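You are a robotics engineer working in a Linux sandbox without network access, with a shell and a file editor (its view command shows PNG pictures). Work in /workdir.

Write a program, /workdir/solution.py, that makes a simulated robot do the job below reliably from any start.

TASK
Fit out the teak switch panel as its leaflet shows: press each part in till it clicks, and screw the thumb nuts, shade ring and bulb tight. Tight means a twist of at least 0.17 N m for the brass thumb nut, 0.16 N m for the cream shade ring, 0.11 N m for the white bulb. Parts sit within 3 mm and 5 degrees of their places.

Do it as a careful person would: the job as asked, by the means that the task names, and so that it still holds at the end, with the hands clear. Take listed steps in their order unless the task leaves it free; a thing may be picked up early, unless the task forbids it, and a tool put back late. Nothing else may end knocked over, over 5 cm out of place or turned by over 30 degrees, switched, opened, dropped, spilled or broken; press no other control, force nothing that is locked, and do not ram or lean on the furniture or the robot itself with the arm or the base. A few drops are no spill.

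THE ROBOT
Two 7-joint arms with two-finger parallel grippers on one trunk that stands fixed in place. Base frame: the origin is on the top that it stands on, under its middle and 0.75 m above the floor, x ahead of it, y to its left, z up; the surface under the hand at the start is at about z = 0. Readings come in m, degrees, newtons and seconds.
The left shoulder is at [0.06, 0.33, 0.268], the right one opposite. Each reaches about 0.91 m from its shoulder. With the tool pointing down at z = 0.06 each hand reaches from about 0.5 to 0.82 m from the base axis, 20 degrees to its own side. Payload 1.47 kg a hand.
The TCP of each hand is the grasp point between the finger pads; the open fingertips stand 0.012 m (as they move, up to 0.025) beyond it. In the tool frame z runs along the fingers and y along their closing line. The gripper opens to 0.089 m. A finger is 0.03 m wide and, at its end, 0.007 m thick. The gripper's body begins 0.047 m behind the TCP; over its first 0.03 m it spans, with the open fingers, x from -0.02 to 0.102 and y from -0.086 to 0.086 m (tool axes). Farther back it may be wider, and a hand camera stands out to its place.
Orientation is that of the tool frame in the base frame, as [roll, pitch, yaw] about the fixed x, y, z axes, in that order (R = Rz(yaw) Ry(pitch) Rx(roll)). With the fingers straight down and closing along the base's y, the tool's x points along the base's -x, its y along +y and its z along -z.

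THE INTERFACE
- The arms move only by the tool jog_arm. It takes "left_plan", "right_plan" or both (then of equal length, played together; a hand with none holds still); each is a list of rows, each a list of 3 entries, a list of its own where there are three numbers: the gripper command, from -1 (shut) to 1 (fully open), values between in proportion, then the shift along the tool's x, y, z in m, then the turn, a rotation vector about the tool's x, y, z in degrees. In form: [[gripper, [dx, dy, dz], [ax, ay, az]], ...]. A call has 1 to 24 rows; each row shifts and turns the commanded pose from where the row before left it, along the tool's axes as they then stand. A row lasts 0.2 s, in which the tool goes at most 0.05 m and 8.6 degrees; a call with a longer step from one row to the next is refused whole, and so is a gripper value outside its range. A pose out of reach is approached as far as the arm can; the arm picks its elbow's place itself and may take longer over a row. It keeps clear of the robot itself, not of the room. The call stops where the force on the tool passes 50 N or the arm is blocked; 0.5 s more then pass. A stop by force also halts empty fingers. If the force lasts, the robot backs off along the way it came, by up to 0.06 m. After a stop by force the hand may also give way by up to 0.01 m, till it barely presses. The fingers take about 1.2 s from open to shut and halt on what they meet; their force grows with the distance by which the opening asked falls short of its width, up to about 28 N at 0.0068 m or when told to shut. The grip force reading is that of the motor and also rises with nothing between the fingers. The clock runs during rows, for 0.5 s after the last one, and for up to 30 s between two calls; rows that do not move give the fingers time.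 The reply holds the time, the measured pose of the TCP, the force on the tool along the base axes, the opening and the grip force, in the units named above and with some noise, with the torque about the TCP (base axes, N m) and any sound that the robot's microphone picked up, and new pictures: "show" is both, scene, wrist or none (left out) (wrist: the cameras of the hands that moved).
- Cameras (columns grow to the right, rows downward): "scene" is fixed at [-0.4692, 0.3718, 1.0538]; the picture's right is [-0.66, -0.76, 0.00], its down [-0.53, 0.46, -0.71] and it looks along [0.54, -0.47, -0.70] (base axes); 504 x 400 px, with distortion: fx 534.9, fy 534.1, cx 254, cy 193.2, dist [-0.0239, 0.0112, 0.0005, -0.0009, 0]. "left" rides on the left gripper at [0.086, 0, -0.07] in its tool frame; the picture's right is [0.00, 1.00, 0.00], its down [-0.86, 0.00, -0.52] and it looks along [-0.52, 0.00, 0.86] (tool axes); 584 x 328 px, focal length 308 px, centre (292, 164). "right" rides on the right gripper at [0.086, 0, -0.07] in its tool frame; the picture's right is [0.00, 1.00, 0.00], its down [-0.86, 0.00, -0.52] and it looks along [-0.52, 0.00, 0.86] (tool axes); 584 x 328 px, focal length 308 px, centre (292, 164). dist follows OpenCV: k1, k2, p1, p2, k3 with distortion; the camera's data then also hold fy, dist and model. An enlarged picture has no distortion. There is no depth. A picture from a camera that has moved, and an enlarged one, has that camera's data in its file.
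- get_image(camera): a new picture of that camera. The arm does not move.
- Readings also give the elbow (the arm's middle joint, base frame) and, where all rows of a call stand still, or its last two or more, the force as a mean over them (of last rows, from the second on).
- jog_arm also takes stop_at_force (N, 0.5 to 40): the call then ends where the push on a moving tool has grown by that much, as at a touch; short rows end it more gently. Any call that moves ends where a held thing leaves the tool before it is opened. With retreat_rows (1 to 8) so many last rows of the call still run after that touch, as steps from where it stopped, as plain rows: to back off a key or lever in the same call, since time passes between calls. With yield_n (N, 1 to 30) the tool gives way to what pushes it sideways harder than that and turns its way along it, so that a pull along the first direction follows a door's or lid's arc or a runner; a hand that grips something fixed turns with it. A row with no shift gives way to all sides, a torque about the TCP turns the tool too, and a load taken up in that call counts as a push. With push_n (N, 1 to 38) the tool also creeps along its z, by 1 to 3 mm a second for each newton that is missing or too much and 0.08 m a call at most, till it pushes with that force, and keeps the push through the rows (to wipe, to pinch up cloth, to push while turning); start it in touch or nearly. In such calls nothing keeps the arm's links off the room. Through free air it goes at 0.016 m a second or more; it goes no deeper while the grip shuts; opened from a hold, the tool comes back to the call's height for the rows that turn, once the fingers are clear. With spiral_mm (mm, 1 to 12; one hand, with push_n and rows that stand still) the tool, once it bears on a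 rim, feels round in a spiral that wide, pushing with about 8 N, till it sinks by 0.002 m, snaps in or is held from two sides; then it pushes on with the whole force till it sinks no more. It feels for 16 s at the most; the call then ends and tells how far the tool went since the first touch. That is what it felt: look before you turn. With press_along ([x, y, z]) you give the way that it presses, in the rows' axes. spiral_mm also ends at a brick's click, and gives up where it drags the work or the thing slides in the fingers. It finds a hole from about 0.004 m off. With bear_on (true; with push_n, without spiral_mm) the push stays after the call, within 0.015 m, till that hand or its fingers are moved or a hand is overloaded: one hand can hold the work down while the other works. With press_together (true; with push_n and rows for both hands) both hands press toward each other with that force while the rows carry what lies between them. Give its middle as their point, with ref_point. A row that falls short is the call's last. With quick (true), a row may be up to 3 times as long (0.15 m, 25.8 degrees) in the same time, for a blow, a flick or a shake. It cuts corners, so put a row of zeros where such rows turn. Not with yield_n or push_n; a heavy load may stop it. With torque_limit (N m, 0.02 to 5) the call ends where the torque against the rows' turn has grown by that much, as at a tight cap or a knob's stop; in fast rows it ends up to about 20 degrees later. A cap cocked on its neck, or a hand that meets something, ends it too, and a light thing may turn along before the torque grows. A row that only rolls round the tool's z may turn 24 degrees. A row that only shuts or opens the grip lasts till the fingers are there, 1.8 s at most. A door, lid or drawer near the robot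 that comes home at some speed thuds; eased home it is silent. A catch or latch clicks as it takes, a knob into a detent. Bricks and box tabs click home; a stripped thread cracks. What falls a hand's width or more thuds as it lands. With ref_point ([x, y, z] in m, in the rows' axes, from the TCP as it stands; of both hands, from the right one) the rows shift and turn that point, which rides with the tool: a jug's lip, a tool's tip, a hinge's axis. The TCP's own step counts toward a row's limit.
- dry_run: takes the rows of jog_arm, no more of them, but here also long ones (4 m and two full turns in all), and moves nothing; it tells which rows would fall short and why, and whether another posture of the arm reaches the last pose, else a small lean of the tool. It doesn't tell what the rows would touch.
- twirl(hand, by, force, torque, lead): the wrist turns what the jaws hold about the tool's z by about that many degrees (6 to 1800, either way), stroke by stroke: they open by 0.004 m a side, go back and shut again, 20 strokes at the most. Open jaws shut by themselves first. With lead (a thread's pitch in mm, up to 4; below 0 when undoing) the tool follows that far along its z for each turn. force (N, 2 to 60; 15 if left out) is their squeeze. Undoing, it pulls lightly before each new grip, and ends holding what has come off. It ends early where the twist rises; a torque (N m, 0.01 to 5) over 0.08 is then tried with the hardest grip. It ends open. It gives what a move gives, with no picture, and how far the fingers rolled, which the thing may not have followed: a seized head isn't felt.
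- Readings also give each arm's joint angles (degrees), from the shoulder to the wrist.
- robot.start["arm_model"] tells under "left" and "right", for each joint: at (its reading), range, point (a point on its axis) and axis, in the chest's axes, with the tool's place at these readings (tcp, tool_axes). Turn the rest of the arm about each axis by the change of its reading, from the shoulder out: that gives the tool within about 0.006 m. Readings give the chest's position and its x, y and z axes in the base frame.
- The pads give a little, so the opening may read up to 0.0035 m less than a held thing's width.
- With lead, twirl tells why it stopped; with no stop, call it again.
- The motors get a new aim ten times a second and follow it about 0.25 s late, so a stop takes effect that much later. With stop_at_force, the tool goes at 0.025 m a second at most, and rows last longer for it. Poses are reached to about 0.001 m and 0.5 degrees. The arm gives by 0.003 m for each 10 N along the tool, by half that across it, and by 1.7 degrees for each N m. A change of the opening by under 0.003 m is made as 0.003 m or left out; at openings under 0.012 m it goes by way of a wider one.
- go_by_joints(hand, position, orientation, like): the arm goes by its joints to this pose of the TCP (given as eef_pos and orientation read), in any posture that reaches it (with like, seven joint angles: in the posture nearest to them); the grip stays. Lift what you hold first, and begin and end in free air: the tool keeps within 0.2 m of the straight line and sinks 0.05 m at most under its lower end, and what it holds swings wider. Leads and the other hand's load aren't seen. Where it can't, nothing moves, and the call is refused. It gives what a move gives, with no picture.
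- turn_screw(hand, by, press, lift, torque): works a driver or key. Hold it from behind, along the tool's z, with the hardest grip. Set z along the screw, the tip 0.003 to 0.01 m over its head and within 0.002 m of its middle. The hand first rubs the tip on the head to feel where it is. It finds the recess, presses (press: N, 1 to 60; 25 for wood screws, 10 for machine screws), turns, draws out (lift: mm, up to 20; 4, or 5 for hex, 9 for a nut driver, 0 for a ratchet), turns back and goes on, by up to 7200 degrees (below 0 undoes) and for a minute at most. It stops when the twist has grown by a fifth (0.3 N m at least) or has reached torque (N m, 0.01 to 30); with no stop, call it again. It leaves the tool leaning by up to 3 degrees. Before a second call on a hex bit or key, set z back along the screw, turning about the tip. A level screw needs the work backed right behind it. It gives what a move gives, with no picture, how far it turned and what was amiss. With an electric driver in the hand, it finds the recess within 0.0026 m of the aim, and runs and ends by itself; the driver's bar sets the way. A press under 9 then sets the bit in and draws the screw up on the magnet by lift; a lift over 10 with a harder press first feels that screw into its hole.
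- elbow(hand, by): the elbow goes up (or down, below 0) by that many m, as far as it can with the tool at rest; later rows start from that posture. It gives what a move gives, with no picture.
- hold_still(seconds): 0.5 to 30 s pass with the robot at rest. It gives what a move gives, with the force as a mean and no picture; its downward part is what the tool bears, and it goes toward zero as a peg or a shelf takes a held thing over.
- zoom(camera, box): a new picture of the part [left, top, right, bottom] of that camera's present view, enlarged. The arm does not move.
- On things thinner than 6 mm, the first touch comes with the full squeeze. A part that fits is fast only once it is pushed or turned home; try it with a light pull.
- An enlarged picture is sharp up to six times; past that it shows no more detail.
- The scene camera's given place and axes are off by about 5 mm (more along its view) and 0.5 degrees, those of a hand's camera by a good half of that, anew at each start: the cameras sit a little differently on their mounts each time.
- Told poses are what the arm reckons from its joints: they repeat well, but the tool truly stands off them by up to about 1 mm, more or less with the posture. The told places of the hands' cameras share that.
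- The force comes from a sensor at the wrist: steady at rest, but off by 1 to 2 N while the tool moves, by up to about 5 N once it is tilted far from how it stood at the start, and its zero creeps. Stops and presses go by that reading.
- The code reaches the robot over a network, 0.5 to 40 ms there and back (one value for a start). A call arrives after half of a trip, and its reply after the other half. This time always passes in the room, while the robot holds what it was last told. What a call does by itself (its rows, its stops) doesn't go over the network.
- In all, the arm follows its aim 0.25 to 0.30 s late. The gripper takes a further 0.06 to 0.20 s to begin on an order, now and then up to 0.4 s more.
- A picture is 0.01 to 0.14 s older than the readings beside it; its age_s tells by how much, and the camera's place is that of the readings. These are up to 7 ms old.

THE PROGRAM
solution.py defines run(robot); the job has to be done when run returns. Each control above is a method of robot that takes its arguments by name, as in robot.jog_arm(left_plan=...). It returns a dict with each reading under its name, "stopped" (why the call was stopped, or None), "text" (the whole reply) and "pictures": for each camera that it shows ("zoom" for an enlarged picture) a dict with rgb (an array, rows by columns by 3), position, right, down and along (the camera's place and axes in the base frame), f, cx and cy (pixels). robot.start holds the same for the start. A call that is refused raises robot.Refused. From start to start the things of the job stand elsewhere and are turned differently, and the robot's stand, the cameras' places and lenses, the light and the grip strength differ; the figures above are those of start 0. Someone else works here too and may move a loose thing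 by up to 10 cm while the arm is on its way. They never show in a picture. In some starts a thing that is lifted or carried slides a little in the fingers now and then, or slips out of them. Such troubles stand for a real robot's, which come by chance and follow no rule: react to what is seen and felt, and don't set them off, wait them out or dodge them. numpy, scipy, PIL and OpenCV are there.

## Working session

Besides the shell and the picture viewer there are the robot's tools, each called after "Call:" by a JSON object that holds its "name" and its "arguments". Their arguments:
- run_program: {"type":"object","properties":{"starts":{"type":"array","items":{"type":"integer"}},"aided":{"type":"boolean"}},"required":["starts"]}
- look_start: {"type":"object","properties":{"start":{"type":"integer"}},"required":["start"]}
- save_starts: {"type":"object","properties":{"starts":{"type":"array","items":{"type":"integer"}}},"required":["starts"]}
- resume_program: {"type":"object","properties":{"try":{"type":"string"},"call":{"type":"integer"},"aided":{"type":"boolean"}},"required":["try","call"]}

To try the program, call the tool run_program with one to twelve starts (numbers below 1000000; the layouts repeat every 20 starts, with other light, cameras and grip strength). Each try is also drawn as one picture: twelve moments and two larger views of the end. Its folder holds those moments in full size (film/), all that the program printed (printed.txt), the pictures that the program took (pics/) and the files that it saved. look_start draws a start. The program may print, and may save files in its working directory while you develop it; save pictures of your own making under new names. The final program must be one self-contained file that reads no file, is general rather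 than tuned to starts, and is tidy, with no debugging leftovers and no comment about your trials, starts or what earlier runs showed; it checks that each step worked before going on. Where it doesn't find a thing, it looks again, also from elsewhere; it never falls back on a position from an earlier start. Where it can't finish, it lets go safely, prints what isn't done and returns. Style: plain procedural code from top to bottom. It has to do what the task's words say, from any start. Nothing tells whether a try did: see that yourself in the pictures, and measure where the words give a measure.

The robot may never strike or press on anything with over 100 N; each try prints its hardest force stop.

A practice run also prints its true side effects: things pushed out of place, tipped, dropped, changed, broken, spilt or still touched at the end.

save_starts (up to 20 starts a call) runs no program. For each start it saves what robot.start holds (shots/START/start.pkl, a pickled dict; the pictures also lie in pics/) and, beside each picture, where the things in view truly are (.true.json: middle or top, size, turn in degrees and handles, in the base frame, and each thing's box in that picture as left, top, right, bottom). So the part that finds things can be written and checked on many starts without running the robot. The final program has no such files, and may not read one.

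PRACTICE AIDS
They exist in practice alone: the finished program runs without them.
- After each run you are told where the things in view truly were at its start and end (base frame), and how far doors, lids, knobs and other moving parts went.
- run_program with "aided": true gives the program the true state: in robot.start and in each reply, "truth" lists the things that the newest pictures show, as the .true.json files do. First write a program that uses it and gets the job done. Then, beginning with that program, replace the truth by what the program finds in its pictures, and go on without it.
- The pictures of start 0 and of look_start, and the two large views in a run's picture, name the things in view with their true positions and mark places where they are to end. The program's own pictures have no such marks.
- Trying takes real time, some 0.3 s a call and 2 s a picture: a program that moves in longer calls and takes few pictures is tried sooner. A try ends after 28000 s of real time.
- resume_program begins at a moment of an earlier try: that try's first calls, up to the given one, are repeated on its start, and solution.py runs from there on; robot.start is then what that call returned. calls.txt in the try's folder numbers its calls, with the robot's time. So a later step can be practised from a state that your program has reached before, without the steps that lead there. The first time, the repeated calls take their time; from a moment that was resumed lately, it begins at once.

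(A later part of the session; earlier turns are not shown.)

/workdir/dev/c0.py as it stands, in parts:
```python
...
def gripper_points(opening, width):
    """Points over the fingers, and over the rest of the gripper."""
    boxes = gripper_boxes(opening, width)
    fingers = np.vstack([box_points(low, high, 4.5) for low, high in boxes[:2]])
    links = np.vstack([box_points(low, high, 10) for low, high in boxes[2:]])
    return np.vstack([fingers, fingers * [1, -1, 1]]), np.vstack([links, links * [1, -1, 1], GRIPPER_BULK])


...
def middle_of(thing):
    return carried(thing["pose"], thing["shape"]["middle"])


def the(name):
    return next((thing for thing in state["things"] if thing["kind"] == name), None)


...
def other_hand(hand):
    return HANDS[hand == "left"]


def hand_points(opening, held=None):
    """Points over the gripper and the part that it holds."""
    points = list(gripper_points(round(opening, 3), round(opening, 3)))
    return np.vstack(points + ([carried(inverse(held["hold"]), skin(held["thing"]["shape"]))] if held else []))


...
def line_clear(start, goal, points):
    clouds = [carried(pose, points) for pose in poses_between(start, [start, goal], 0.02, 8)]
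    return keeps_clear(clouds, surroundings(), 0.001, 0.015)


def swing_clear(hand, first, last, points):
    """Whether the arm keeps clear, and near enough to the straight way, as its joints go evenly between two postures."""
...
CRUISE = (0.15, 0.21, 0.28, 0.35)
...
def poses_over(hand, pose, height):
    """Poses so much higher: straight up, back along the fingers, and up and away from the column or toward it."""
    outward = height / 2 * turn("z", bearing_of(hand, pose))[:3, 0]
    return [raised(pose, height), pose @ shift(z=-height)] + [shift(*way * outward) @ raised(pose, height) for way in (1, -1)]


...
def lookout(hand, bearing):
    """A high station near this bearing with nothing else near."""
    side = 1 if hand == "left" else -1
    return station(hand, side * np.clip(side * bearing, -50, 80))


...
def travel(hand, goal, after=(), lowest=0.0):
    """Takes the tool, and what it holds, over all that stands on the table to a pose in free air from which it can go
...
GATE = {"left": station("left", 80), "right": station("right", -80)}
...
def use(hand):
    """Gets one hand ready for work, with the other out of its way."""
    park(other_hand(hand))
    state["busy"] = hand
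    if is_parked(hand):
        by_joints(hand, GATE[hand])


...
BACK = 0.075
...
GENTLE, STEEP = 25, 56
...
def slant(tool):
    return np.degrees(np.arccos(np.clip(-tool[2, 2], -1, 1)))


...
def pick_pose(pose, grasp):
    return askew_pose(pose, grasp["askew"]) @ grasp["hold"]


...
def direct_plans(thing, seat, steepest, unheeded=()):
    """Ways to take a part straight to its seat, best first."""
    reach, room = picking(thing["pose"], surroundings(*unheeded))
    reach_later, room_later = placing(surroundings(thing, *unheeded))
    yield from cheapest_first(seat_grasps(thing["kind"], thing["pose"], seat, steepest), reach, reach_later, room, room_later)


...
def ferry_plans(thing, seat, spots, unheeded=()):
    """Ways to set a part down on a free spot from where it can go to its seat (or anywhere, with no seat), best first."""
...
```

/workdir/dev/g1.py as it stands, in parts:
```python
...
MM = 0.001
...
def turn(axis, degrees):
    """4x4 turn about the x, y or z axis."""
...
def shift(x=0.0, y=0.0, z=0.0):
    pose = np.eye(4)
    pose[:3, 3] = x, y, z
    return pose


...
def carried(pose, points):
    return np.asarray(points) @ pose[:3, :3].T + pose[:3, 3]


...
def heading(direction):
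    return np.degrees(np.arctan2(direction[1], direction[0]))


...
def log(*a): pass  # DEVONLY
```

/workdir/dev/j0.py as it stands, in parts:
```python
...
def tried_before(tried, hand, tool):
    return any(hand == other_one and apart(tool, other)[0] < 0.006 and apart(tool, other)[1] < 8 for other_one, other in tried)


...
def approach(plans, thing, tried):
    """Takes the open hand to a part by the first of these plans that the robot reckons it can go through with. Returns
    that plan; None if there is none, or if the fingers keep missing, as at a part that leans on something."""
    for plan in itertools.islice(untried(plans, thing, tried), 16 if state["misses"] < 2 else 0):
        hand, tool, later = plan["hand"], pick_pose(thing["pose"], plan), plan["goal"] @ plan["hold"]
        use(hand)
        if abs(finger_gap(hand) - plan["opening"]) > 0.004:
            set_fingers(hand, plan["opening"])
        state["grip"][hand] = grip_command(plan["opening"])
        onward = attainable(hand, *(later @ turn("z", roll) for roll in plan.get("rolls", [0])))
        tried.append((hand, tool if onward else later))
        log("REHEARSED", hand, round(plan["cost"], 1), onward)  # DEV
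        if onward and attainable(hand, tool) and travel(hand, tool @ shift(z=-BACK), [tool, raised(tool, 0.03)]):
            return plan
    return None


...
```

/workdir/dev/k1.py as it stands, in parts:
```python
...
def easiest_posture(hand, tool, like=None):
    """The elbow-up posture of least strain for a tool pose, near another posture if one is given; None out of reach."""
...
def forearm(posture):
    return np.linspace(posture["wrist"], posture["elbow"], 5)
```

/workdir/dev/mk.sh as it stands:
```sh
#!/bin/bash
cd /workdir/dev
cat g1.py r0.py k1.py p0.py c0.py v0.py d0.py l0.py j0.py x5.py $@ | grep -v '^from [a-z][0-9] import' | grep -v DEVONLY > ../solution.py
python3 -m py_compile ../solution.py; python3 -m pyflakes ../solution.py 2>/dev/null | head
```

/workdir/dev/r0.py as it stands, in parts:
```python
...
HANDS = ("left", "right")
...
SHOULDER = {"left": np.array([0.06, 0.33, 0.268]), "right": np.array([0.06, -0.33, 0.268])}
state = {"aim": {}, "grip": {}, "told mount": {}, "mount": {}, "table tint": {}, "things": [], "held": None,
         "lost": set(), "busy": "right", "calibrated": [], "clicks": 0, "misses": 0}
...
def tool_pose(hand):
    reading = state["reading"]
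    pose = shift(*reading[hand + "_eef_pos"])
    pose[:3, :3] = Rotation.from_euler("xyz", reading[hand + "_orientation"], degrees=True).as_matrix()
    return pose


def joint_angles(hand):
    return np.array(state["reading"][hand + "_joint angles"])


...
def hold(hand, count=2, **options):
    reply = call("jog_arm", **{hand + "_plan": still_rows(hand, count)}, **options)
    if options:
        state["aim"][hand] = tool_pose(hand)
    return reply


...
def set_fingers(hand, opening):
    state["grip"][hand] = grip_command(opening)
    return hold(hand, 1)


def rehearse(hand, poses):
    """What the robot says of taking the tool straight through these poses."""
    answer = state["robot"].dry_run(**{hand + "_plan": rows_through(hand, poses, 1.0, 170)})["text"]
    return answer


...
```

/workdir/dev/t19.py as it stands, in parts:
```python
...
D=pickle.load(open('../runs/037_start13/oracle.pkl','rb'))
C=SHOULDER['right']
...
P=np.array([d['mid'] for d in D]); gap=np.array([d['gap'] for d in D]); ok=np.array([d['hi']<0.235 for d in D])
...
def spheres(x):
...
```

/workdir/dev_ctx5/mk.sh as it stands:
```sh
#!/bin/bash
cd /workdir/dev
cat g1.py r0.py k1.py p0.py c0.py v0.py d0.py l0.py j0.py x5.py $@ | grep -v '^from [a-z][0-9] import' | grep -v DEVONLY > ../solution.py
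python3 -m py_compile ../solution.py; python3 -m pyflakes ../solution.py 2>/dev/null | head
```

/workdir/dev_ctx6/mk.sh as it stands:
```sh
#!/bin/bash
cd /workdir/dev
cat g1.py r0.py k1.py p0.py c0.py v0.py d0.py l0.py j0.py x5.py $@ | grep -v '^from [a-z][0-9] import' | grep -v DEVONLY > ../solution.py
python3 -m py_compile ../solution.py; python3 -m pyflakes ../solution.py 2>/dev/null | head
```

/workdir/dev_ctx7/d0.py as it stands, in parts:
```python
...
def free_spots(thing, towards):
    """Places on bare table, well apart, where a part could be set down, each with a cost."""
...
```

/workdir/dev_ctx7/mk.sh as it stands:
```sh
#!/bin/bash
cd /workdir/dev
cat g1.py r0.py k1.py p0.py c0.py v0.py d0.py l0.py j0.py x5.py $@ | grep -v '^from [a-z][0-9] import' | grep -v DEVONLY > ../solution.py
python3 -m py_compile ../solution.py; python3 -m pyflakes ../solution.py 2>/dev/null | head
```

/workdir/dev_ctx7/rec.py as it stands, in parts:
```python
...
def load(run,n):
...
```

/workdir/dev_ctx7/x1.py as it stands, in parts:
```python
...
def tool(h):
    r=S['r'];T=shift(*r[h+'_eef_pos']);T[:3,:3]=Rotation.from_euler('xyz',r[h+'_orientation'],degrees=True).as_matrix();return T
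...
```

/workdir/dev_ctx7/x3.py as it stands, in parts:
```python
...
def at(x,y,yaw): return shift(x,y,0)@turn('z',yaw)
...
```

```bash
cd /workdir/dev; cat >> t19.py <<'E'
print('---')
env=np.ones((3,14))
for d in D:
    f=carried(d['pose'],gripper_points(d['gap'],d['gap'])[0]); r=np.linalg.norm(f[:,:2]-C[:2],axis=1); k=np.clip((f[:,2]/0.015).astype(int),0,13)
    np.minimum.at(env[int(d['bearing']>-40)+int(d['bearing']>40)],k,r)
print(env)
act=M.argmin(0); S=spheres(x)
for i in np.argsort(m)[::-1][:0]: pass
for grp,name in (((0,2),'finger'),((1,3),'link'),((4,5,6),'axis'),((7,),'cam')):
    sel=np.where(body&np.isin(act,grp))[0]
    z=np.array([(P[i,:3,:3]@S[act[i]][0][i]+P[i,:3,3])[2] for i in sel]); b=np.array([D[i]['bearing'] for i in sel])
    o=np.argsort(z); print(name,' '.join(f"{z[j]*100:.0f}/{b[j]:.0f}:{m[sel[j]]*1000:.0f}" for j in o))
E
OMP_NUM_THREADS=1 python3 t19.py | sed -n '/^---/,$p'
```

```text
---
[[0.081 0.075 0.074 0.076 0.074 0.074 0.07  0.063 0.066 0.064 0.069 0.077 1.    1.   ]
 [0.082 0.075 0.079 0.078 0.075 0.079 0.074 0.067 0.07  0.071 0.074 0.083 1.    1.   ]
 [0.071 0.062 0.062 0.067 0.063 0.064 0.063 0.067 0.061 0.062 0.064 0.073 1.    1.   ]]
finger 2/16:9 2/104:6 2/120:3 2/31:7 2/90:-8 2/118:11 2/74:-3 3/-12:13 3/117:12 4/-119:-0 4/78:-1 4/63:0 4/49:4 4/-115:6 4/88:-3 4/-31:12 4/119:7 4/41:9 4/111:8 4/122:11 4/82:1 4/-34:14 4/-6:15 4/78:3 4/122:15 4/75:-3 4/101:4 5/-41:8 5/48:4 5/52:11 5/15:15 5/-57:9 5/123:17 6/109:9 6/39:6 6/14:10 7/-3:11 7/-59:6 7/66:6 7/111:5 7/99:-1 7/59:3 7/109:9 7/10:11 7/-9:16 7/98:3 7/-6:13 7/85:81 7/120:84 8/19:11 8/45:11 8/26:8 8/86:-4 8/34:8 9/69:4 9/-9:10 9/57:0 9/88:-5 10/-40:4 12/-84:-2 12/-118:-6 12/-40:5 12/33:-3 12/117:2 12/-63:-4 12/59:-7 13/-24:5 13/-8:1 14/-59:-1 14/-55:-3 14/73:-8 14/77:-9 14/-2:-3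 14/-116:-5 14/116:1 15/42:-8 15/26:4
link 7/-44:16 7/81:0 8/-112:18 8/14:18 8/33:3 8/-109:-1 8/73:7 8/-111:10 8/99:0 8/-63:13 8/39:14 9/65:9 9/107:2 9/118:17 9/88:-3 9/-44:9 9/101:2 9/21:3 9/122:16 9/100:2 10/47:-1 10/91:-3 10/-80:1 10/-49:9 10/47:2 10/8:5 10/62:-1 10/113:5 10/1:5 10/47:-3 10/60:3 10/-7:3 11/-52:1 11/-85:0 11/36:1 12/87:-1 12/19:12 12/3:4 12/83:-8 12/-114:-2 13/-43:2 13/-115:2 13/114:4 13/-74:1 13/71:-9 13/114:4 13/-43:7 14/61:-0 14/106:7 14/76:-2 15/40:5 15/68:3 15/-57:7 15/-7:2 16/-38:1 17/-115:-0 17/-64:1 18/104:-1 18/-56:-0 18/-26:-2 18/-116:-6 18/-18:-3 18/72:-2 19/-40:-2 19/-43:-0 20/116:-6
axis 9/8:16 10/119:3 10/68:6 10/-61:10 10/-7:12 11/-112:12 11/-117:4 12/-38:15 12/86:-3 12/85:7 15/85:-0 15/105:1 16/31:-0 16/59:2 18/92:-2 18/23:13 18/42:-2 18/80:-4 18/87:5 18/63:-2 18/-47:2 18/12:8 20/103:-2 20/102:-3 26/37:8 26/-74:-6 26/115:10
cam 4/-83:17 8/102:13 11/5:12 11/65:-1 11/-23:9 12/-44:4 12/25:7 12/74:5 12/12:6 12/48:-1 12/103:2 12/3:7 12/26:9 13/47:1 13/-33:3 13/47:5 13/93:0 14/-31:9 14/68:-0 14/-6:3 14/-111:0 14/66:-2 14/77:1 15/20:2 15/87:3 15/98:4 16/-21:6 16/47:2 16/10:6 16/5:1 16/-19:6 17/63:-4 18/-52:0 18/70:2 19/92:-8 20/110:-5 20/110:-1 20/-101:-3 21/-25:-5 21/120:-7 25/96:-2
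```

```bash
cd /workdir/runs; grep -n "SHOT\|LOOK\|SETBACK\|PLAN\|AWAY\|=====" 036_start16/log.txt | cut -c1-140 | sed -n 1,26p; grep -c . 036_start16/log.txt; grep "REHEARSED\|TRAVEL\|REFUSED" 036_start16/log.txt | cut -c1-150 | head -64 | uniq -c | awk '{$1="";printf "%s;",$0}' | sed 's/REHEARSED//g; s/TRAVEL//g' | cut -c1-1600; echo; grep -n "SHOT\|LOOK\|SETBACK\|PLAN\|AWAY\|=====" 036_start110/log.txt | tail -48 | head -6 | cut -c1-140;  grep -n "SHOT\|LOOK\|SETBACK\|PLAN\|AWAY\|=====" 036_start13/log.txt | grep -A4 "thumb nut', (83" | cut -c1-140; cat ../dev/l0.py | sed -n 1,110p
```

```text
8:SHOT 0
12:SHOT 1
16:SHOT 2
24:SHOT 3
28:SHOT 4
32:SHOT 5
36:SHOT 6
40:SHOT 7
45:SHOT 8
50:SHOT 9
55:SHOT 10
66:SHOT 11
71:SHOT 12
76:SHOT 13
81:SHOT 14
215:===== ('red module', (-117, -45, 15)) 108 34
221:SHOT 15
224:LOOK red module [ 0.053 -0.242  0.022] [('red module', 0.66, 1.0, [-2.0, -0.0, -0.0], [])]
363:SETBACK red module no fingertip gets to the red module
369:SHOT 16
372:LOOK red module [ 0.051 -0.243  0.022] [('red module', 0.69, 1.0, [1.0, 0.0, 0.0], [])]
502:SETBACK red module no fingertip gets to the red module
508:SHOT 17
511:LOOK red module [ 0.052 -0.242  0.022] [('red module', 0.68, 1.0, [-0.0, 0.0, 0.0], [])]
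637:SETBACK red module no fingertip gets to the red module
643:SHOT 18
2485
  right 9.1 True;  no swing;  right 9.9 True;  no swing;  right 9.9 True;  no swing;  right 10.0 True;  no swing;  right 10.6 True;  no swing;  left 10.6 True;  no swing;  right 15.9 True;  no swing;  right 9.9 True;  no swing;  right 10.0 True;  no swing;  right 10.6 True;  no swing;  left 11.3 True; JOINTS REFUSED it found no way there; nothing moved;  no swing; JOINTS REFUSED it found no way there; nothing moved;  right 15.6 True;  no swing;

1188:PLAN bulb right seat True c1.1 w46 o62 s0/0 a0 [ 0.52  -0.537  0.039] [ 0.333 -0.368  0.046]
1190:SHOT 101
1200:SHOT 102
1206:SHOT 103
1232:SHOT 104
1235:===== ('knob', (134, -45, 45.5)) 1630 65
804:===== ('thumb nut', (83, -45, 56)) 1033 566
807:SHOT 74
809:LOOK thumb nut [ 0.086 -0.251  0.009] [('thumb nut', 0.74, 1.0, [0.0, -0.0, 0.0], [])]
810:SETBACK thumb nut no fingertip gets to the thumb nut
814:SHOT 75
from d0 import *

# ---------------------------------------------------------------- looking round

PICTURE = [0, 0, 584, 328]
SURVEY = {"left": (0.04, 0.27, 0.50), "right": (-0.17, -0.40, -0.62, -0.84)}


def snap(hand):
    """A view from a hand's camera. It is taken as an enlargement, which has no distortion."""
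    hold(hand, 1)
    state["aim"][hand] = tool_pose(hand)
    reply = state["robot"].zoom(camera=hand, box=PICTURE)
    view = make_view(reply["pictures"]["zoom"], hand, tool_pose(hand), finger_gap(hand))
    keep_shot(reply, view)  # DEV
    return view


def aimed(hand, place, distance, bearing, tilt, aside=0):
    """The tool's pose at which the hand's camera sees a place from that far, so many degrees off its middle."""
    tool = turn("z", bearing) @ turn("y", tilt) @ turn("x", 180)
    return shift(*(place - carried(tool @ state["mount"][hand] @ turn("y", aside), [0, 0, distance]))) @ tool


def look_poses(place, distance, hands):
    """Poses from which a hand has a free view down on a place, best first."""
    obstacles = surroundings()
    patch = place + np.vstack([circle(35, 0)[::4], [[0, 0, 0]]])
    tall = [(shape, pose) for shape, pose in obstacles if shape["high"][2] > 0.2]

    def hindrance(option):
        if clearance(carried(option["tool"], np.vstack(gripper_points(WIDEST, WIDEST))), obstacles, 0.02) < 0.015:
            return np.inf
        eye = (option["tool"] @ state["mount"][option["hand"]])[:3, 3]
        hidden = np.any([hidden_by(shape, pose, eye, patch, 0) for shape, pose in tall], 0)
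        return 8 * hidden.mean() + crowding(option["hand"], option["tool"], gripper_points(WIDEST, WIDEST), obstacles)

    options = []
    for hand, bearing, tilt, aside, more in itertools.product(hands, range(0, 360, 20), (0, 15, 31, -15, -27), (0, -22, 22),
                                                              (0, 0.05)):
        tool = aimed(hand, place, distance + more, bearing, STRAIGHT_DOWN + tilt, aside)
        options.append({"hand": hand, "tool": tool, "cost": (tilt / 20) ** 2 + (aside / 15) ** 2 + 30 * more
                        + 1.2 * (hand != state["busy"]) + apart(tool, state["aim"][hand])[1] / 300})
    return cheapest_first(options, lambda option: strain_at(option["hand"], option["tool"]), hindrance)


def view_from(hand, tool, lowest=0.0):
    """Takes a hand to a pose and gives its view from there; None if it can't get there."""
    if not state["held"]:
        state["grip"][hand] = 1.0
    use(hand)
    if not travel(hand, tool, lowest=lowest):
        log("NO VIEW")  # DEV
        return None
    if not state["held"] and finger_gap(hand) < WIDEST - 0.003:
        set_fingers(hand, WIDEST)
    return snap(hand)


def view_of(place, distance):
    hands = [state["held"]["hand"]] if state["held"] else HANDS
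    for option in itertools.islice(look_poses(place, distance, hands), 0, 24, 3):
        view = view_from(option["hand"], option["tool"])
        if view:
            return view
    raise Setback("no hand can look there")


def survey_views():
    """Views straight down on all of the table."""
    views = []
    for hand, stops in SURVEY.items():
        for y in stops:
            views.append(view_from(hand, aimed(hand, np.array([0.31, y, 0]), 0.4, -90, STRAIGHT_DOWN), 0.25))
    return [view for view in views if view]


def fit_mount(hand, views):
    """Finds how a hand's camera really sits, from views of the board from several sides. Tells whether they agree."""
    board, told = the("board"), state["told mount"][hand]
    posed = free_pose(BOARD, board["pose"], (8, 8, 0, 0, 0, 1.5))

    def mount(amounts):
        return told @ step_pose(amounts[:6] * np.repeat([0.003, np.radians(0.3)], 3))

    def arrange(amounts):
        return [view["camera"] @ inverse(view["tool"] @ mount(amounts)) @ posed(amounts[6:]) for view in views]

    amounts, share, _ = fit_edges([(BOARD, view, view["robot"]) for view in views], arrange, 9,
                                  (9, 8, 7, 6, 5, 4, 3, 2, 1.5, 1.5, 1, 1))
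    log("MOUNT", hand, len(views), amounts.round(2), round(share, 2))  # DEV
    if share < 0.35:
        return False
    state["mount"][hand], board["pose"] = mount(amounts), posed(amounts[6:])
    return True


def calibrate(hand, overviews):
    """Looks at the board from several sides, so that this hand's camera can guide parts into it."""
    board = the("board")["pose"]
    along = np.clip(carried(inverse(board), SHOULDER[hand])[0], -0.09, 0.09)
    tools = []
    for option in look_poses(carried(board, [along, 0, BOARD_TOP * MM]), 0.21, [hand]):
        if option["cost"] > 7 or len(tools) == 4:
            break
        if all(apart(option["tool"], other)[1] > 65 for other in tools):
            tools.append(option["tool"])
    if len(tools) < 3:
        return
    views = [view_from(hand, tool, 0.2) for tool in sorted(tools, key=lambda tool: posture_at(hand, tool)["joints"][6])]
```

```bash
cd /workdir/dev; cat > t20.py <<'E'
from rec import *
import c0,time
def setup(run,n,hand,post=None):
    load(run,n); post=post or GATE[hand]
    state['reading']={hand+'_joint angles':post['joints'],hand+'_finger_gap':0.03}; state['aim'][hand]=post['tool']; state['grip'][hand]=-0.3
def near(name,xy): return min((t for t in state['things'] if t['kind']==name),key=lambda t:np.linalg.norm(middle_of(t)[:2]-xy))
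if __name__=='__main__':
    setup('036_start16',15,'right'); th=near('red module',[0.05,-0.24]); print(middle_of(th),heading(th['pose'][:,0]))
    seat=the('board')['pose']@shift(-0.117,-0.045,0.015)
    for gen in (direct_plans(th,seat,GENTLE),ferry_plans(th,seat,free_spots(th,seat[:3,3]))):
      seen=[]
      for p in itertools.islice(gen,200):
        h=p['hand']; tool=pick_pose(th['pose'],p)
        if tried_before(seen,h,tool): continue
        seen.append((h,tool))
        if len(seen)>6: break
        goal=tool@shift(z=-BACK); there=easiest_posture(h,goal,easiest_posture(h,tool)); pts=hand_points(p['opening'])
        print(h,round(p['cost'],1),round(slant(tool)),'back',goal[:3,3],there['joints'].round(),'wrist',there['wrist'])
        for height in CRUISE[:3]:
            o=[]
            for pose in poses_over(h,goal,height-goal[2,3]):
                over=easiest_posture(h,pose,there)
                o.append('x' if not over else 'far' if np.abs(over['joints']-there['joints']).max()>=100 else 'line' if not line_clear(pose,goal,pts) else 'swing' if not swing_clear(h,GATE[h],over,pts) else 'OK')
            print('   ',height,o)
E
OMP_NUM_THREADS=1 python3 t20.py
```

```text
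[ 0.053 -0.242  0.022] 48.64782845532935
right 10.4 45 back [-0.009 -0.188  0.103] [ 88. -10.  40. 153.  -3.  79. 168.] wrist [-0.111 -0.119  0.33 ]
    0.15 ['swing', 'swing', 'swing', 'swing']
    0.21 ['swing', 'swing', 'swing', 'swing']
    0.28 ['swing', 'swing', 'swing', 'swing']
right 10.5 40 back [-0.003 -0.193  0.108] [134. -16.  -7. 157.  -9.  78.  -6.] wrist [-0.084 -0.133  0.345]
    0.15 ['swing', 'swing', 'swing', 'swing']
    0.21 ['swing', 'swing', 'swing', 'swing']
    0.28 ['swing', 'swing', 'swing', 'swing']
right 10.9 55 back [-0.018 -0.18   0.091] [-147.   51.  -82.  143.   24.   92.  135.] wrist [-0.182 -0.107  0.277]
    0.15 ['far', 'swing', 'swing', 'far']
    0.21 ['far', 'swing', 'swing', 'far']
    0.28 ['far', 'swing', 'swing', 'far']
left 11.0 55 back [-0.018 -0.18   0.091] [133.  21. -19. 128. -77.  47. 138.] wrist [-0.112 -0.03   0.279]
    0.15 ['swing', 'swing', 'swing', 'swing']
    0.21 ['swing', 'swing', 'swing', 'swing']
    0.28 ['swing', 'swing', 'swing', 'swing']
```

```bash
cd /workdir/dev; cat >> t19.py <<'E'
print('===')
rows=[]
for i,d in enumerate(D):
    for r,t in d['texts']:
        pose=shift(*turn('z',d['bearing'])[:3,0]*(r-d['hi']))@d['pose']
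        p=easiest_posture(d['hand'],pose)
        lab='ok' if 'every' in t else ('none ' if 'no clear' in t else 'other ')+('body' if 'body' in t else 'arm' if 'other arm' in t else 'joint' if 'joint' in t else t[40:80])
        short=re.search(r'short by ([\d.]+) m',t)
        rows.append((d['hand'],lab,r-d['hi'],m[i]+r-d['hi'],p,pose,d['bearing'],float(short.group(1)) if short else 0))
print(collections.Counter((r[0],r[1]) for r in rows))
for h in HANDS:
  for lab in ('ok','other body','other arm','other joint'):
    R=[r for r in rows if r[0]==h and r[1]==lab and r[4]]
    if not R: continue
    f=lambda g:np.percentile([g(r) for r in R],[0,10,50,90,100])
    print(h,lab,len(R),'slack',f(lambda r:r[2]),'short',f(lambda r:r[7]),'wrist',f(lambda r:np.linalg.norm(r[4]['wrist']-C)),'q4',f(lambda r:r[4]['joints'][3]).round())
E
OMP_NUM_THREADS=1 python3 t19.py | sed -n '/^===/,$p'; cd ../runs; grep -n "dry\|REFUSED\|PLAN white" 036_start11/log.txt | cut -c1-200 | sed -n 1,8p
```

```text
===
Counter({('left', 'ok'): 365, ('right', 'none body'): 343, ('left', 'none body'): 277, ('right', 'ok'): 257, ('right', 'other body'): 112, ('left', 'none arm'): 94, ('left', 'other body'): 40, ('right', 'other joint'): 35, ('right', 'none joint'): 33, ('left', 'other joint'): 3, ('left', 'none joint'): 1})
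left ok 364 slack [0.    0.    0.006 0.034 0.053] short [0. 0. 0. 0. 0.] wrist [0.157 0.2   0.246 0.282 0.337] q4 [ 37.  93. 118. 128. 140.]
left other body 40 slack [0.    0.    0.003 0.038 0.05 ] short [0.022 0.037 0.075 0.188 0.223] wrist [0.16  0.214 0.237 0.287 0.33 ] q4 [ 71.  86. 108. 126. 136.]
left other joint 3 slack [0.    0.001 0.006 0.026 0.031] short [0.005 0.005 0.006 0.028 0.033] wrist [0.225 0.226 0.231 0.26  0.267] q4 [ 56.  56.  56. 114. 128.]
right ok 253 slack [0.    0.    0.009 0.037 0.056] short [0. 0. 0. 0. 0.] wrist [0.136 0.137 0.183 0.254 0.301] q4 [148. 158. 171. 180. 181.]
right other body 88 slack [0.    0.    0.003 0.031 0.05 ] short [0.004 0.015 0.1   0.249 0.316] wrist [0.136 0.136 0.163 0.241 0.338] q4 [141. 160. 175. 181. 181.]
right other joint 11 slack [0.    0.    0.003 0.009 0.031] short [0.057 0.06  0.121 0.245 0.248] wrist [0.136 0.137 0.138 0.174 0.191] q4 [170. 173. 180. 180. 181.]
67:   dry 1 left hand would fall short: row 1 (row 1: the arm is stretched; short by 0.023 m and 0.0 degrees; no clear posture reaches the last pose from here; it does with the tool turned by [-13.0, 
68:   dry 1 left hand would fall short: row 1 (row 1: the arm is stretched; short by 0.047 m and 0.0 degrees; no clear posture reaches the last pose from here; it does with the tool turned by [-8.0, -
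69:   dry 1 left hand would fall short: row 1 (row 1: the arm is stretched; short by 0.06 m and 0.0 degrees; no clear posture reaches the last pose from here; it does with the tool turned by [-26.0, -
246:PLAN white module left seat True c2.4 w46 o62 s12/12 a0 [ 0.347 -0.119  0.022] [ 0.21  -0.268  0.015]
295:PLAN white module left seat True c3.6 w46 o62 s12/12 a0 [ 0.202 -0.087  0.022] [ 0.211 -0.297  0.015]
353:JOINTS REFUSED it found no way there; nothing moved
355:JOINTS REFUSED it found no way there; nothing moved
358:   dry 2 left hand would fall short: row 1, 2 (row 1: the arm would meet the other arm; short by 0.029 m and 0.0 degrees; another posture of the arm reaches the last pose)
```

```bash
cd /workdir/runs; sed -n '343,372p' 036_start11/log.txt | grep -v "^SHOT" | cut -c1-190; grep "PLAN" 036_start11/log.txt | cut -c1-120 | sed -n 1,14p
```

```text
  t243 jog l 526.3 53.9 133.9 | 180.0 0.1 -35.2 F 0.0 -0.2 0.1 T 0.03 0.02 0.00 g 0.0393 0.1 q 36 20 -6 108 3 53 -6   
PLAN brown module left seat True c4.0 w23 o39 s0/0 a0 [0.527 0.054 0.022] [ 0.212 -0.326  0.015]
  t244 jog l 526.4 53.9 134.0 | 180.0 0.1 -35.2 F 0.0 -0.3 0.1 T 0.03 0.02 0.01 g 0.0393 0.0 q 36 20 -6 108 3 53 -6   
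HOVER brown module sure 0.46 share 0.58 [-0.976  0.465  0.   ] 0.1
  t245 jog l 525.4 54.2 90.2 | 180.0 0.1 -35.2 F 0.2 -0.3 -0.1 T 0.04 0.03 0.00 g 0.0393 0.0 q 36 23 -6 110 3 47 -7   
  t247 jog l 525.9 54.4 58.0 | 180.0 0.2 -35.2 F 0.0 -0.4 0.2 T 0.06 0.00 0.00 g 0.0393 0.0 q 36 27 -5 111 4 42 -7 {'stop_at_force': 5}  
  t248 jog l 526.0 54.3 58.1 | 180.0 0.1 -35.2 F 0.0 -0.3 0.3 T 0.04 -0.03 0.00 g 0.0229 28.0 q 36 27 -5 111 4 42 -7   
  t250 jog l 525.3 54.4 107.8 | -180.0 -0.2 -35.2 F 0.1 -0.3 -0.1 T 0.05 0.02 0.01 g 0.0229 27.6 q 36 21 -5 110 3 49 -6   
  t250 jog l 525.2 54.7 150.5 | -180.0 -0.2 -35.2 F 0.0 -0.4 0.0 T 0.06 0.00 0.00 g 0.0229 28.2 q 36 18 -5 107 2 55 -6   
JOINTS REFUSED it found no way there; nothing moved
  t252 jog l 525.4 54.9 209.8 | -180.0 -0.1 -35.1 F 0.1 -0.4 -0.1 T 0.06 0.03 -0.01 g 0.0229 28.3 q 35 14 -5 102 1 64 -6   
JOINTS REFUSED it found no way there; nothing moved
  t253 jog l 525.2 55.0 280.5 | -180.0 -0.1 -35.2 F 0.2 -0.5 -0.2 T 0.06 0.04 0.00 g 0.0229 27.9 q 35 12 -5 93 1 74 -5   
  t255 go_ l 192.7 -249.2 280.4 | -180.0 -0.1 -88.0 F -0.2 -0.3 0.1 T 0.05 -0.02 0.00 g 0.0229 27.2 q 81 24 -5 77 2 79 -12   
   dry 2 left hand would fall short: row 1, 2 (row 1: the arm would meet the other arm; short by 0.029 m and 0.0 degrees; another posture of the arm reaches the last pose)
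TRAVEL no descent
SETBACK brown module there is no way for the arm
  t256 jog l 194.2 -249.1 280.4 | 179.9 0.1 -87.9 F 0.0 -0.4 -0.2 T 0.06 0.02 0.00 g 0.0229 27.6 q 81 24 -5 76 2 80 -12   
  t258 go_ l 297.6 -109.9 150.2 | 179.9 -0.1 -59.9 F 0.4 0.2 0.2 T -0.02 0.02 0.01 g 0.0229 28.8 q 54 11 8 117 -2 52 3   
  t260 jog l 297.0 -110.1 93.3 | -179.9 0.0 -60.1 F 0.2 -0.2 -0.1 T 0.03 0.03 -0.01 g 0.0229 28.1 q 54 16 8 120 -4 44 4   
  t260 jog l 296.9 -110.1 93.4 | -179.9 0.0 -60.1 F 0.0 -0.2 0.0 T 0.01 0.01 -0.01 g 0.0229 27.9 q 54 16 8 120 -4 44 4   
HELD brown module [-1.38 -0.47  0.3 ] [ 0. -0. -0.] 0.65 1
  t261 jog l 297.2 -111.6 70.9 | -179.9 0.0 -60.2 F 0.1 -0.3 -0.5 T 0.05 0.02 0.00 g 0.0229 27.8 q 54 19 8 121 -4 40 5   
  t264 jog l 297.5 -111.7 58.0 | -179.9 0.0 -60.1 F 0.0 0.0 0.4 T 0.01 0.02 -0.01 g 0.0229 27.6 q 54 21 8 121 -5 39 5 {'stop_at_force': 3} STOP 
  t265 jog l 297.5 -111.7 57.9 | -179.9 0.0 -60.1 F 0.2 0.0 0.0 T 0.00 0.04 0.00 g 0.0309 0.1 q 54 21 8 121 -5 39 5   
  t266 jog l 297.3 -111.5 117.9 | -179.9 0.0 -60.1 F 0.0 -0.4 0.0 T 0.05 0.00 0.00 g 0.0309 0.0 q 53 14 9 119 -3 47 4   
  t267 jog l 297.6 -110.8 150.4 | -179.8 0.0 -59.9 F 0.0 -0.3 -0.1 T 0.05 0.00 0.00 g 0.0888 0.1 q 53 11 9 117 -2 52 4   
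  t270 go_ l 256.9 -112.0 142.2 | 180.0 -31.0 0.0 F 0.0 -0.3 0.1 T 0.03 0.02 0.02 g 0.0888 0.1 q 70 6 6 129 -45 47 108   
PLAN red module left seat True c2.4 w46 o62 s0/0 a0 [0.386 0.085 0.022] [ 0.209 -0.239  0.015]
PLAN white module left seat True c2.4 w46 o62 s12/12 a0 [ 0.347 -0.119  0.022] [ 0.21  -0.268  0.015]
PLAN white module left seat True c3.6 w46 o62 s12/12 a0 [ 0.202 -0.087  0.022] [ 0.211 -0.297  0.015]
PLAN brown module left seat True c4.0 w23 o39 s0/0 a0 [0.527 0.054 0.022] [ 0.212 -0.326  0.015]
PLAN brown module left seat True c4.0 w23 o39 s0/0 a0 [ 0.297 -0.112  0.022] [ 0.212 -0.326  0.015]
PLAN brown module left seat True c4.0 w23 o39 s12/12 a0 [ 0.297 -0.112  0.022] [ 0.212 -0.326  0.015]
PLAN white module right seat False c5.5 w24 o40 s22/22 a0 [ 0.062 -0.236  0.022] [ 0.297 -0.11   0.   ]
PLAN white module left seat True c4.4 w23 o39 s12/12 a0 [ 0.298 -0.109  0.022] [ 0.213 -0.355  0.015]
PLAN white module left seat True c4.1 w46 o62 s12/12 a0 [ 0.297 -0.111  0.022] [ 0.213 -0.355  0.015]
PLAN white module left seat True c4.1 w23 o39 s12/12 a0 [ 0.296 -0.111  0.022] [ 0.213 -0.355  0.015]
PLAN white module left seat True c4.7 w23 o39 s22/22 a0 [ 0.297 -0.11   0.022] [ 0.213 -0.355  0.015]
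PLAN white module left seat True c4.2 w46 o62 s12/12 a0 [0.321 0.074 0.022] [ 0.213 -0.355  0.015]
PLAN white module left seat True c4.1 w23 o39 s12/12 a0 [ 0.297 -0.11   0.022] [ 0.213 -0.355  0.015]
PLAN white module left seat True c4.8 w23 o39 s12/12 a0 [ 0.297 -0.11   0.022] [ 0.213 -0.355  0.015]
```

```bash
cd /workdir/dev; cat > x9.py <<'E'
def run(robot):
    state.update(robot=robot, reading=robot.start)
    for hand in HANDS:
        state["aim"][hand], state["grip"][hand] = tool_pose(hand), 1.0
    for hand,side in (("left",1),("right",-1)):
        use(hand)
        travel(hand, lookout(hand,-50*side)["tool"], lowest=0.3)
        set_fingers(hand,0); hold(hand,4); log(joint_angles(other_hand(hand)))
        for z in (0.02,0.07,0.13,0.2,0.27,0.35):
            row=[]
            for bearing in range(-45,91,15):
                def pose(r): return shift(*SHOULDER[other_hand(hand)][:2],z)@turn("z",bearing*side)@shift(r)@turn("x",180)
                lo,hi=0.07,0.23
                for k in range(5):
                    r=(lo+hi)/2; t=rehearse(hand,[pose(r)])
                    if "no clear posture" in t: lo=r
                    else: hi=r
                row.append(round(hi*1000))
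            log("R",hand,z,row)
E
./mk.sh x9.py
```

```text
(no output)
```

Call:
{"name": "run_program", "arguments": {"starts": [13], "aided": true}}

```text
start 13: the program ran to its end; ended at 37 s after 623 calls; force stops 0; side effects: none; picture: runs/038_start13/film.png
truly, at the start (base frame, m): teak board middle [0.292, -0.222, 0.034], turned -87.0 degrees; cream cover strip middle [0.425, -0.22, 0.005], turned -90.0 degrees; red indicator module middle [0.129, 0.208, 0.022], turned 120.0 degrees; white switch module middle [0.261, 0.114, 0.022], turned -66.0 degrees; white switch module middle [0.37, 0.105, 0.022], turned -26.0 degrees; brown switch module middle [0.18, 0.149, 0.022], turned -86.0 degrees; white switch module middle [0.132, -0.189, 0.022], turned -13.0 degrees; brown switch module middle [0.222, 0.2, 0.022], turned -120.0 degrees; black bell push module middle [0.196, 0.001, 0.022], turned 3.0 degrees; brass thumb nut middle [0.086, -0.251, 0.009], turned 116.0 degrees; brass thumb nut middle [0.084, -0.158, 0.009], turned -74.0 degrees; porcelain fuse carrier middle [0.105, -0.013, 0.022], turned -102.0 degrees; porcelain fuse carrier middle [0.381, 0.034, 0.022], turned -174.0 degrees; brown socket module middle [0.343, -0.65, 0.015], turned -174.0 degrees; black charger middle [0.255, -0.684, 0.011], turned 79.0 degrees; green night light middle [0.514, -0.534, 0.031], turned 109.0 degrees
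truly, at the end (base frame, m): teak board middle [0.292, -0.222, 0.034], turned -87.0 degrees; cream cover strip middle [0.425, -0.22, 0.005], turned -90.0 degrees; red indicator module middle [0.129, 0.208, 0.022], turned 120.0 degrees; white switch module middle [0.261, 0.114, 0.022], turned -66.0 degrees; white switch module middle [0.37, 0.105, 0.022], turned -26.0 degrees; brown switch module middle [0.18, 0.149, 0.022], turned -86.0 degrees; white switch module middle [0.132, -0.189, 0.022], turned -13.0 degrees; brown switch module middle [0.222, 0.2, 0.022], turned -120.0 degrees; black bell push module middle [0.196, 0.001, 0.022], turned 3.0 degrees; brass thumb nut middle [0.086, -0.251, 0.009], turned 116.0 degrees; brass thumb nut middle [0.084, -0.158, 0.009], turned -74.0 degrees; porcelain fuse carrier middle [0.105, -0.013, 0.022], turned -102.0 degrees; porcelain fuse carrier middle [0.381, 0.034, 0.022], turned -174.0 degrees; white socket module middle [0.159, -0.605, 0.015], turned 164.0 degrees; brown socket module middle [0.343, -0.65, 0.015], turned -174.0 degrees; black charger middle [0.255, -0.684, 0.011], turned 79.0 degrees
```

```bash
cd /workdir/runs; grep "^R \|^\[" 038_start13/log.txt
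```

```text
[-125.2    8.1   -5.    95.3    0.6   76.7   -0.4]
R left 0.02 [230, 230, 230, 145, 130, 125, 125, 120, 120, 120]
R left 0.07 [230, 230, 230, 145, 130, 125, 125, 125, 125, 125]
R left 0.13 [230, 230, 230, 165, 140, 125, 120, 125, 130, 130]
R left 0.2 [230, 230, 230, 165, 140, 130, 125, 130, 130, 135]
R left 0.27 [230, 230, 230, 230, 145, 125, 105, 100, 105, 110]
R left 0.35 [230, 230, 230, 230, 115, 100, 90, 90, 95, 95]
[-126.1    8.    -4.2   95.3    0.5   76.7   -0.5]
R right 0.02 [230, 230, 230, 145, 130, 125, 125, 120, 120, 120]
R right 0.07 [230, 230, 230, 145, 130, 125, 125, 125, 125, 125]
R right 0.13 [230, 230, 230, 165, 140, 125, 120, 125, 130, 130]
R right 0.2 [230, 230, 230, 165, 140, 130, 125, 125, 130, 135]
R right 0.27 [230, 230, 230, 230, 145, 125, 105, 100, 105, 110]
R right 0.35 [230, 230, 230, 230, 115, 100, 90, 90, 95, 95]
```

```bash
cd /workdir/dev; cat > t21.py <<'E'
from c0 import *
import pickle
np.set_printoptions(precision=0,suppress=True,linewidth=200,legacy='1.25')
R={0.02:[145, 130, 125, 125, 120, 120, 120],0.07:[145, 130, 125, 125, 125, 125, 125],0.13:[165, 140, 125, 120, 125, 130, 130],0.2:[165, 140, 130, 125, 130, 130, 135],0.27:[230,145, 125, 105, 100, 105, 110],0.35:[230,115, 100, 90, 90, 95, 95]}
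C=SHOULDER['right']; pts=np.vstack(gripper_points(0,0))
for z,row in R.items():
    a=[];b=[];w=[]
    for bearing,r in zip(range(0,91,15),row):
        pose=shift(*C[:2],z)@turn('z',bearing)@shift(r*MM)@turn('x',180); p=carried(pose,pts)
        a.append(np.linalg.norm(p-C,axis=1).min()); b.append(np.linalg.norm(p-C-0.06*turn('z',-36)[:3,0],axis=1).min())
        q=easiest_posture('left',pose); w.append(np.linalg.norm(forearm(q)-C,axis=1).min() if q else 0)
    print(z,np.array(a)*1000,np.array(b)*1000,np.array(w)*1000)
D=pickle.load(open('../runs/037_start13/oracle.pkl','rb'))
a=[];b=[]
for d in D:
    if d['hand']=='left':
        p=carried(d['pose'],np.vstack(gripper_points(d['gap'],d['gap']))); a.append(np.linalg.norm(p-C,axis=1).min()); b.append(np.linalg.norm(p-C-0.06*turn('z',-36)[:3,0],axis=1).min())
print(np.sort(a)[:30]*1000,np.sort(b)[:20]*1000)
E
OMP_NUM_THREADS=1 python3 t21.py
```

```text
0.02 [105.  90.  85.  85.  80.  80.  80.] [ 57.  53.  62.  78.  89. 103. 116.] [149. 154. 165. 178. 185. 191. 194.]
0.07 [105.  90.  85.  85.  85.  85.  85.] [ 57.  53.  63.  78.  94. 108. 121.] [157. 162. 172. 187. 196. 203. 206.]
0.13 [110.  85.  70.  65.  70.  75.  75.] [ 62.  48.  47.  58.  78.  97. 111.] [196. 196. 198. 207. 219. 230. 232.]
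0.2 [111.  86.  76.  71.  76.  76.  81.] [ 63.  49.  53.  63.  83.  98. 116.] [242. 242. 247. 254. 265. 270. 276.]
0.27 [193. 122. 108.  89.  84.  89.  94.] [151.  93.  87.  83.  92. 109. 122.] [  0. 300. 300. 297. 300. 307. 310.]
0.35 [222. 115. 102.  94.  94.  98.  98.] [178.  93.  96. 101. 112. 126. 135.] [  0.   0. 360. 362. 365. 370. 370.]
[51. 53. 58. 66. 67. 67. 68. 71. 71. 73. 73. 73. 73. 74. 75. 75. 75. 76. 77. 78. 78. 79. 80. 80. 81. 81. 81. 82. 82. 83.] [51. 54. 58. 61. 63. 64. 67. 72. 73. 75. 76. 76. 82. 84. 85. 86. 91. 91. 92. 93.]
```

```bash
cd /workdir/dev; cat > t22.py <<'E'
import pickle
from c0 import *
from scipy.optimize import least_squares
np.set_printoptions(precision=3,suppress=True,linewidth=200,legacy='1.25')
D=pickle.load(open('../runs/037_start13/oracle.pkl','rb'))
C=SHOULDER['right']
for d in D:
    t=[t for r,t in d['texts'] if r==d['lo']]
    d['why']=t[0].split('(',1)[1][7:47] if t else 'none'
    d['mid']=shift(*turn('z',d['bearing'])[:3,0]*(d['lo']-d['hi'])/2)@d['pose']
D=[d for d in D if d['hi']<0.17 and 'meet' in d['why']]
R={0.02:[145, 130, 125, 125, 120, 120, 120],0.07:[145, 130, 125, 125, 125, 125, 125],0.13:[165, 140, 125, 120, 125, 130, 130],0.2:[165, 140, 130, 125, 130, 130, 135]}
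for z,row in R.items():
    for b,r in zip(range(0,91,15),row): D.append(dict(hand='left',gap=0,bearing=b,why='v',mid=shift(*C[:2],z)@turn('z',b)@shift(r*MM-0.0025)@turn('x',180)))
P=np.array([d['mid'] for d in D]); gap=np.array([d['gap'] for d in D]); left=np.array([d['hand']=='left' for d in D])
def spheres(x):
    S=[]
    for s in (1,-1):
        for sx in (1,-1): S.append((np.stack([0*gap+sx*x[0],s*(gap/2+x[1]),x[2]+0*gap],1),x[3]))
        S.append((np.stack([0*gap,s*(gap/2*x[4]+x[5]),x[6]+0*gap],1),x[7]))
    for z,R in ((x[8],x[9]),(x[10],x[11]),(x[12],x[13])): S.append((np.tile([0,0,z],(len(gap),1)),R))
    S.append((np.tile([x[14],0,x[15]],(len(gap),1)),x[16]))
    return S
def margins(x):
    M=[]
    for p,R in spheres(x):
        w=np.einsum('nij,nj->ni',P[:,:3,:3],p)+P[:,:3,3]-C*[1,1,0]
        base=np.hypot(np.hypot(np.maximum(np.abs(w[:,0]-x[19])-x[18],0),w[:,1]),np.maximum(w[:,2]-x[20],0))
        up=np.hypot(np.linalg.norm(w[:,:2],axis=1),np.maximum(w[:,2]-x[17],0))+x[21]
        side=np.linalg.norm(w-C*[0,0,1]-0.06*turn('z',-36)[:3,0],axis=1)+x[22]+~left
        M.append(np.minimum(np.minimum(base,up),side)-R)
    return np.array(M)
x0=np.array([0.01,.003,.015,.07, .5,.035,-.04,.075, -.07,.107,-.13,.118,-.2,.12, .086,-.08,.08,.25, 0.015,0,0.08,0.0,0.02])
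def res(x):
    m=margins(x).min(0); return np.r_[np.where(left,m,np.where(m<0,m,m*.3))*1000,(x-x0)*20]
x=least_squares(res,x0,loss='soft_l1',f_scale=1.5).x
print(x); M=margins(x); m=M.min(0)
for name,sel in(('left',left),('right',~left)): print(name,np.percentile(m[sel]*1000,[0,5,25,50,75,90,95,100]).round(1),np.bincount(M.argmin(0)[sel],minlength=10))
E
OMP_NUM_THREADS=1 python3 t22.py
```

```text
[ 0.008  0.003  0.018  0.074  0.517  0.051 -0.046  0.073 -0.079  0.114 -0.114  0.123 -0.223  0.109  0.088 -0.078  0.085  0.311  0.027 -0.01   0.068  0.001  0.005]
left [-7.1 -5.  -1.1  0.2  2.2  5.   6.5 10.1] [ 6 10 17  4 17 21  4 43  4 22]
right [-9.5 -5.8 -0.9  1.2  2.7  5.5  7.5 12.1] [11  7 13  6 18 19  7  9  0 19]
```

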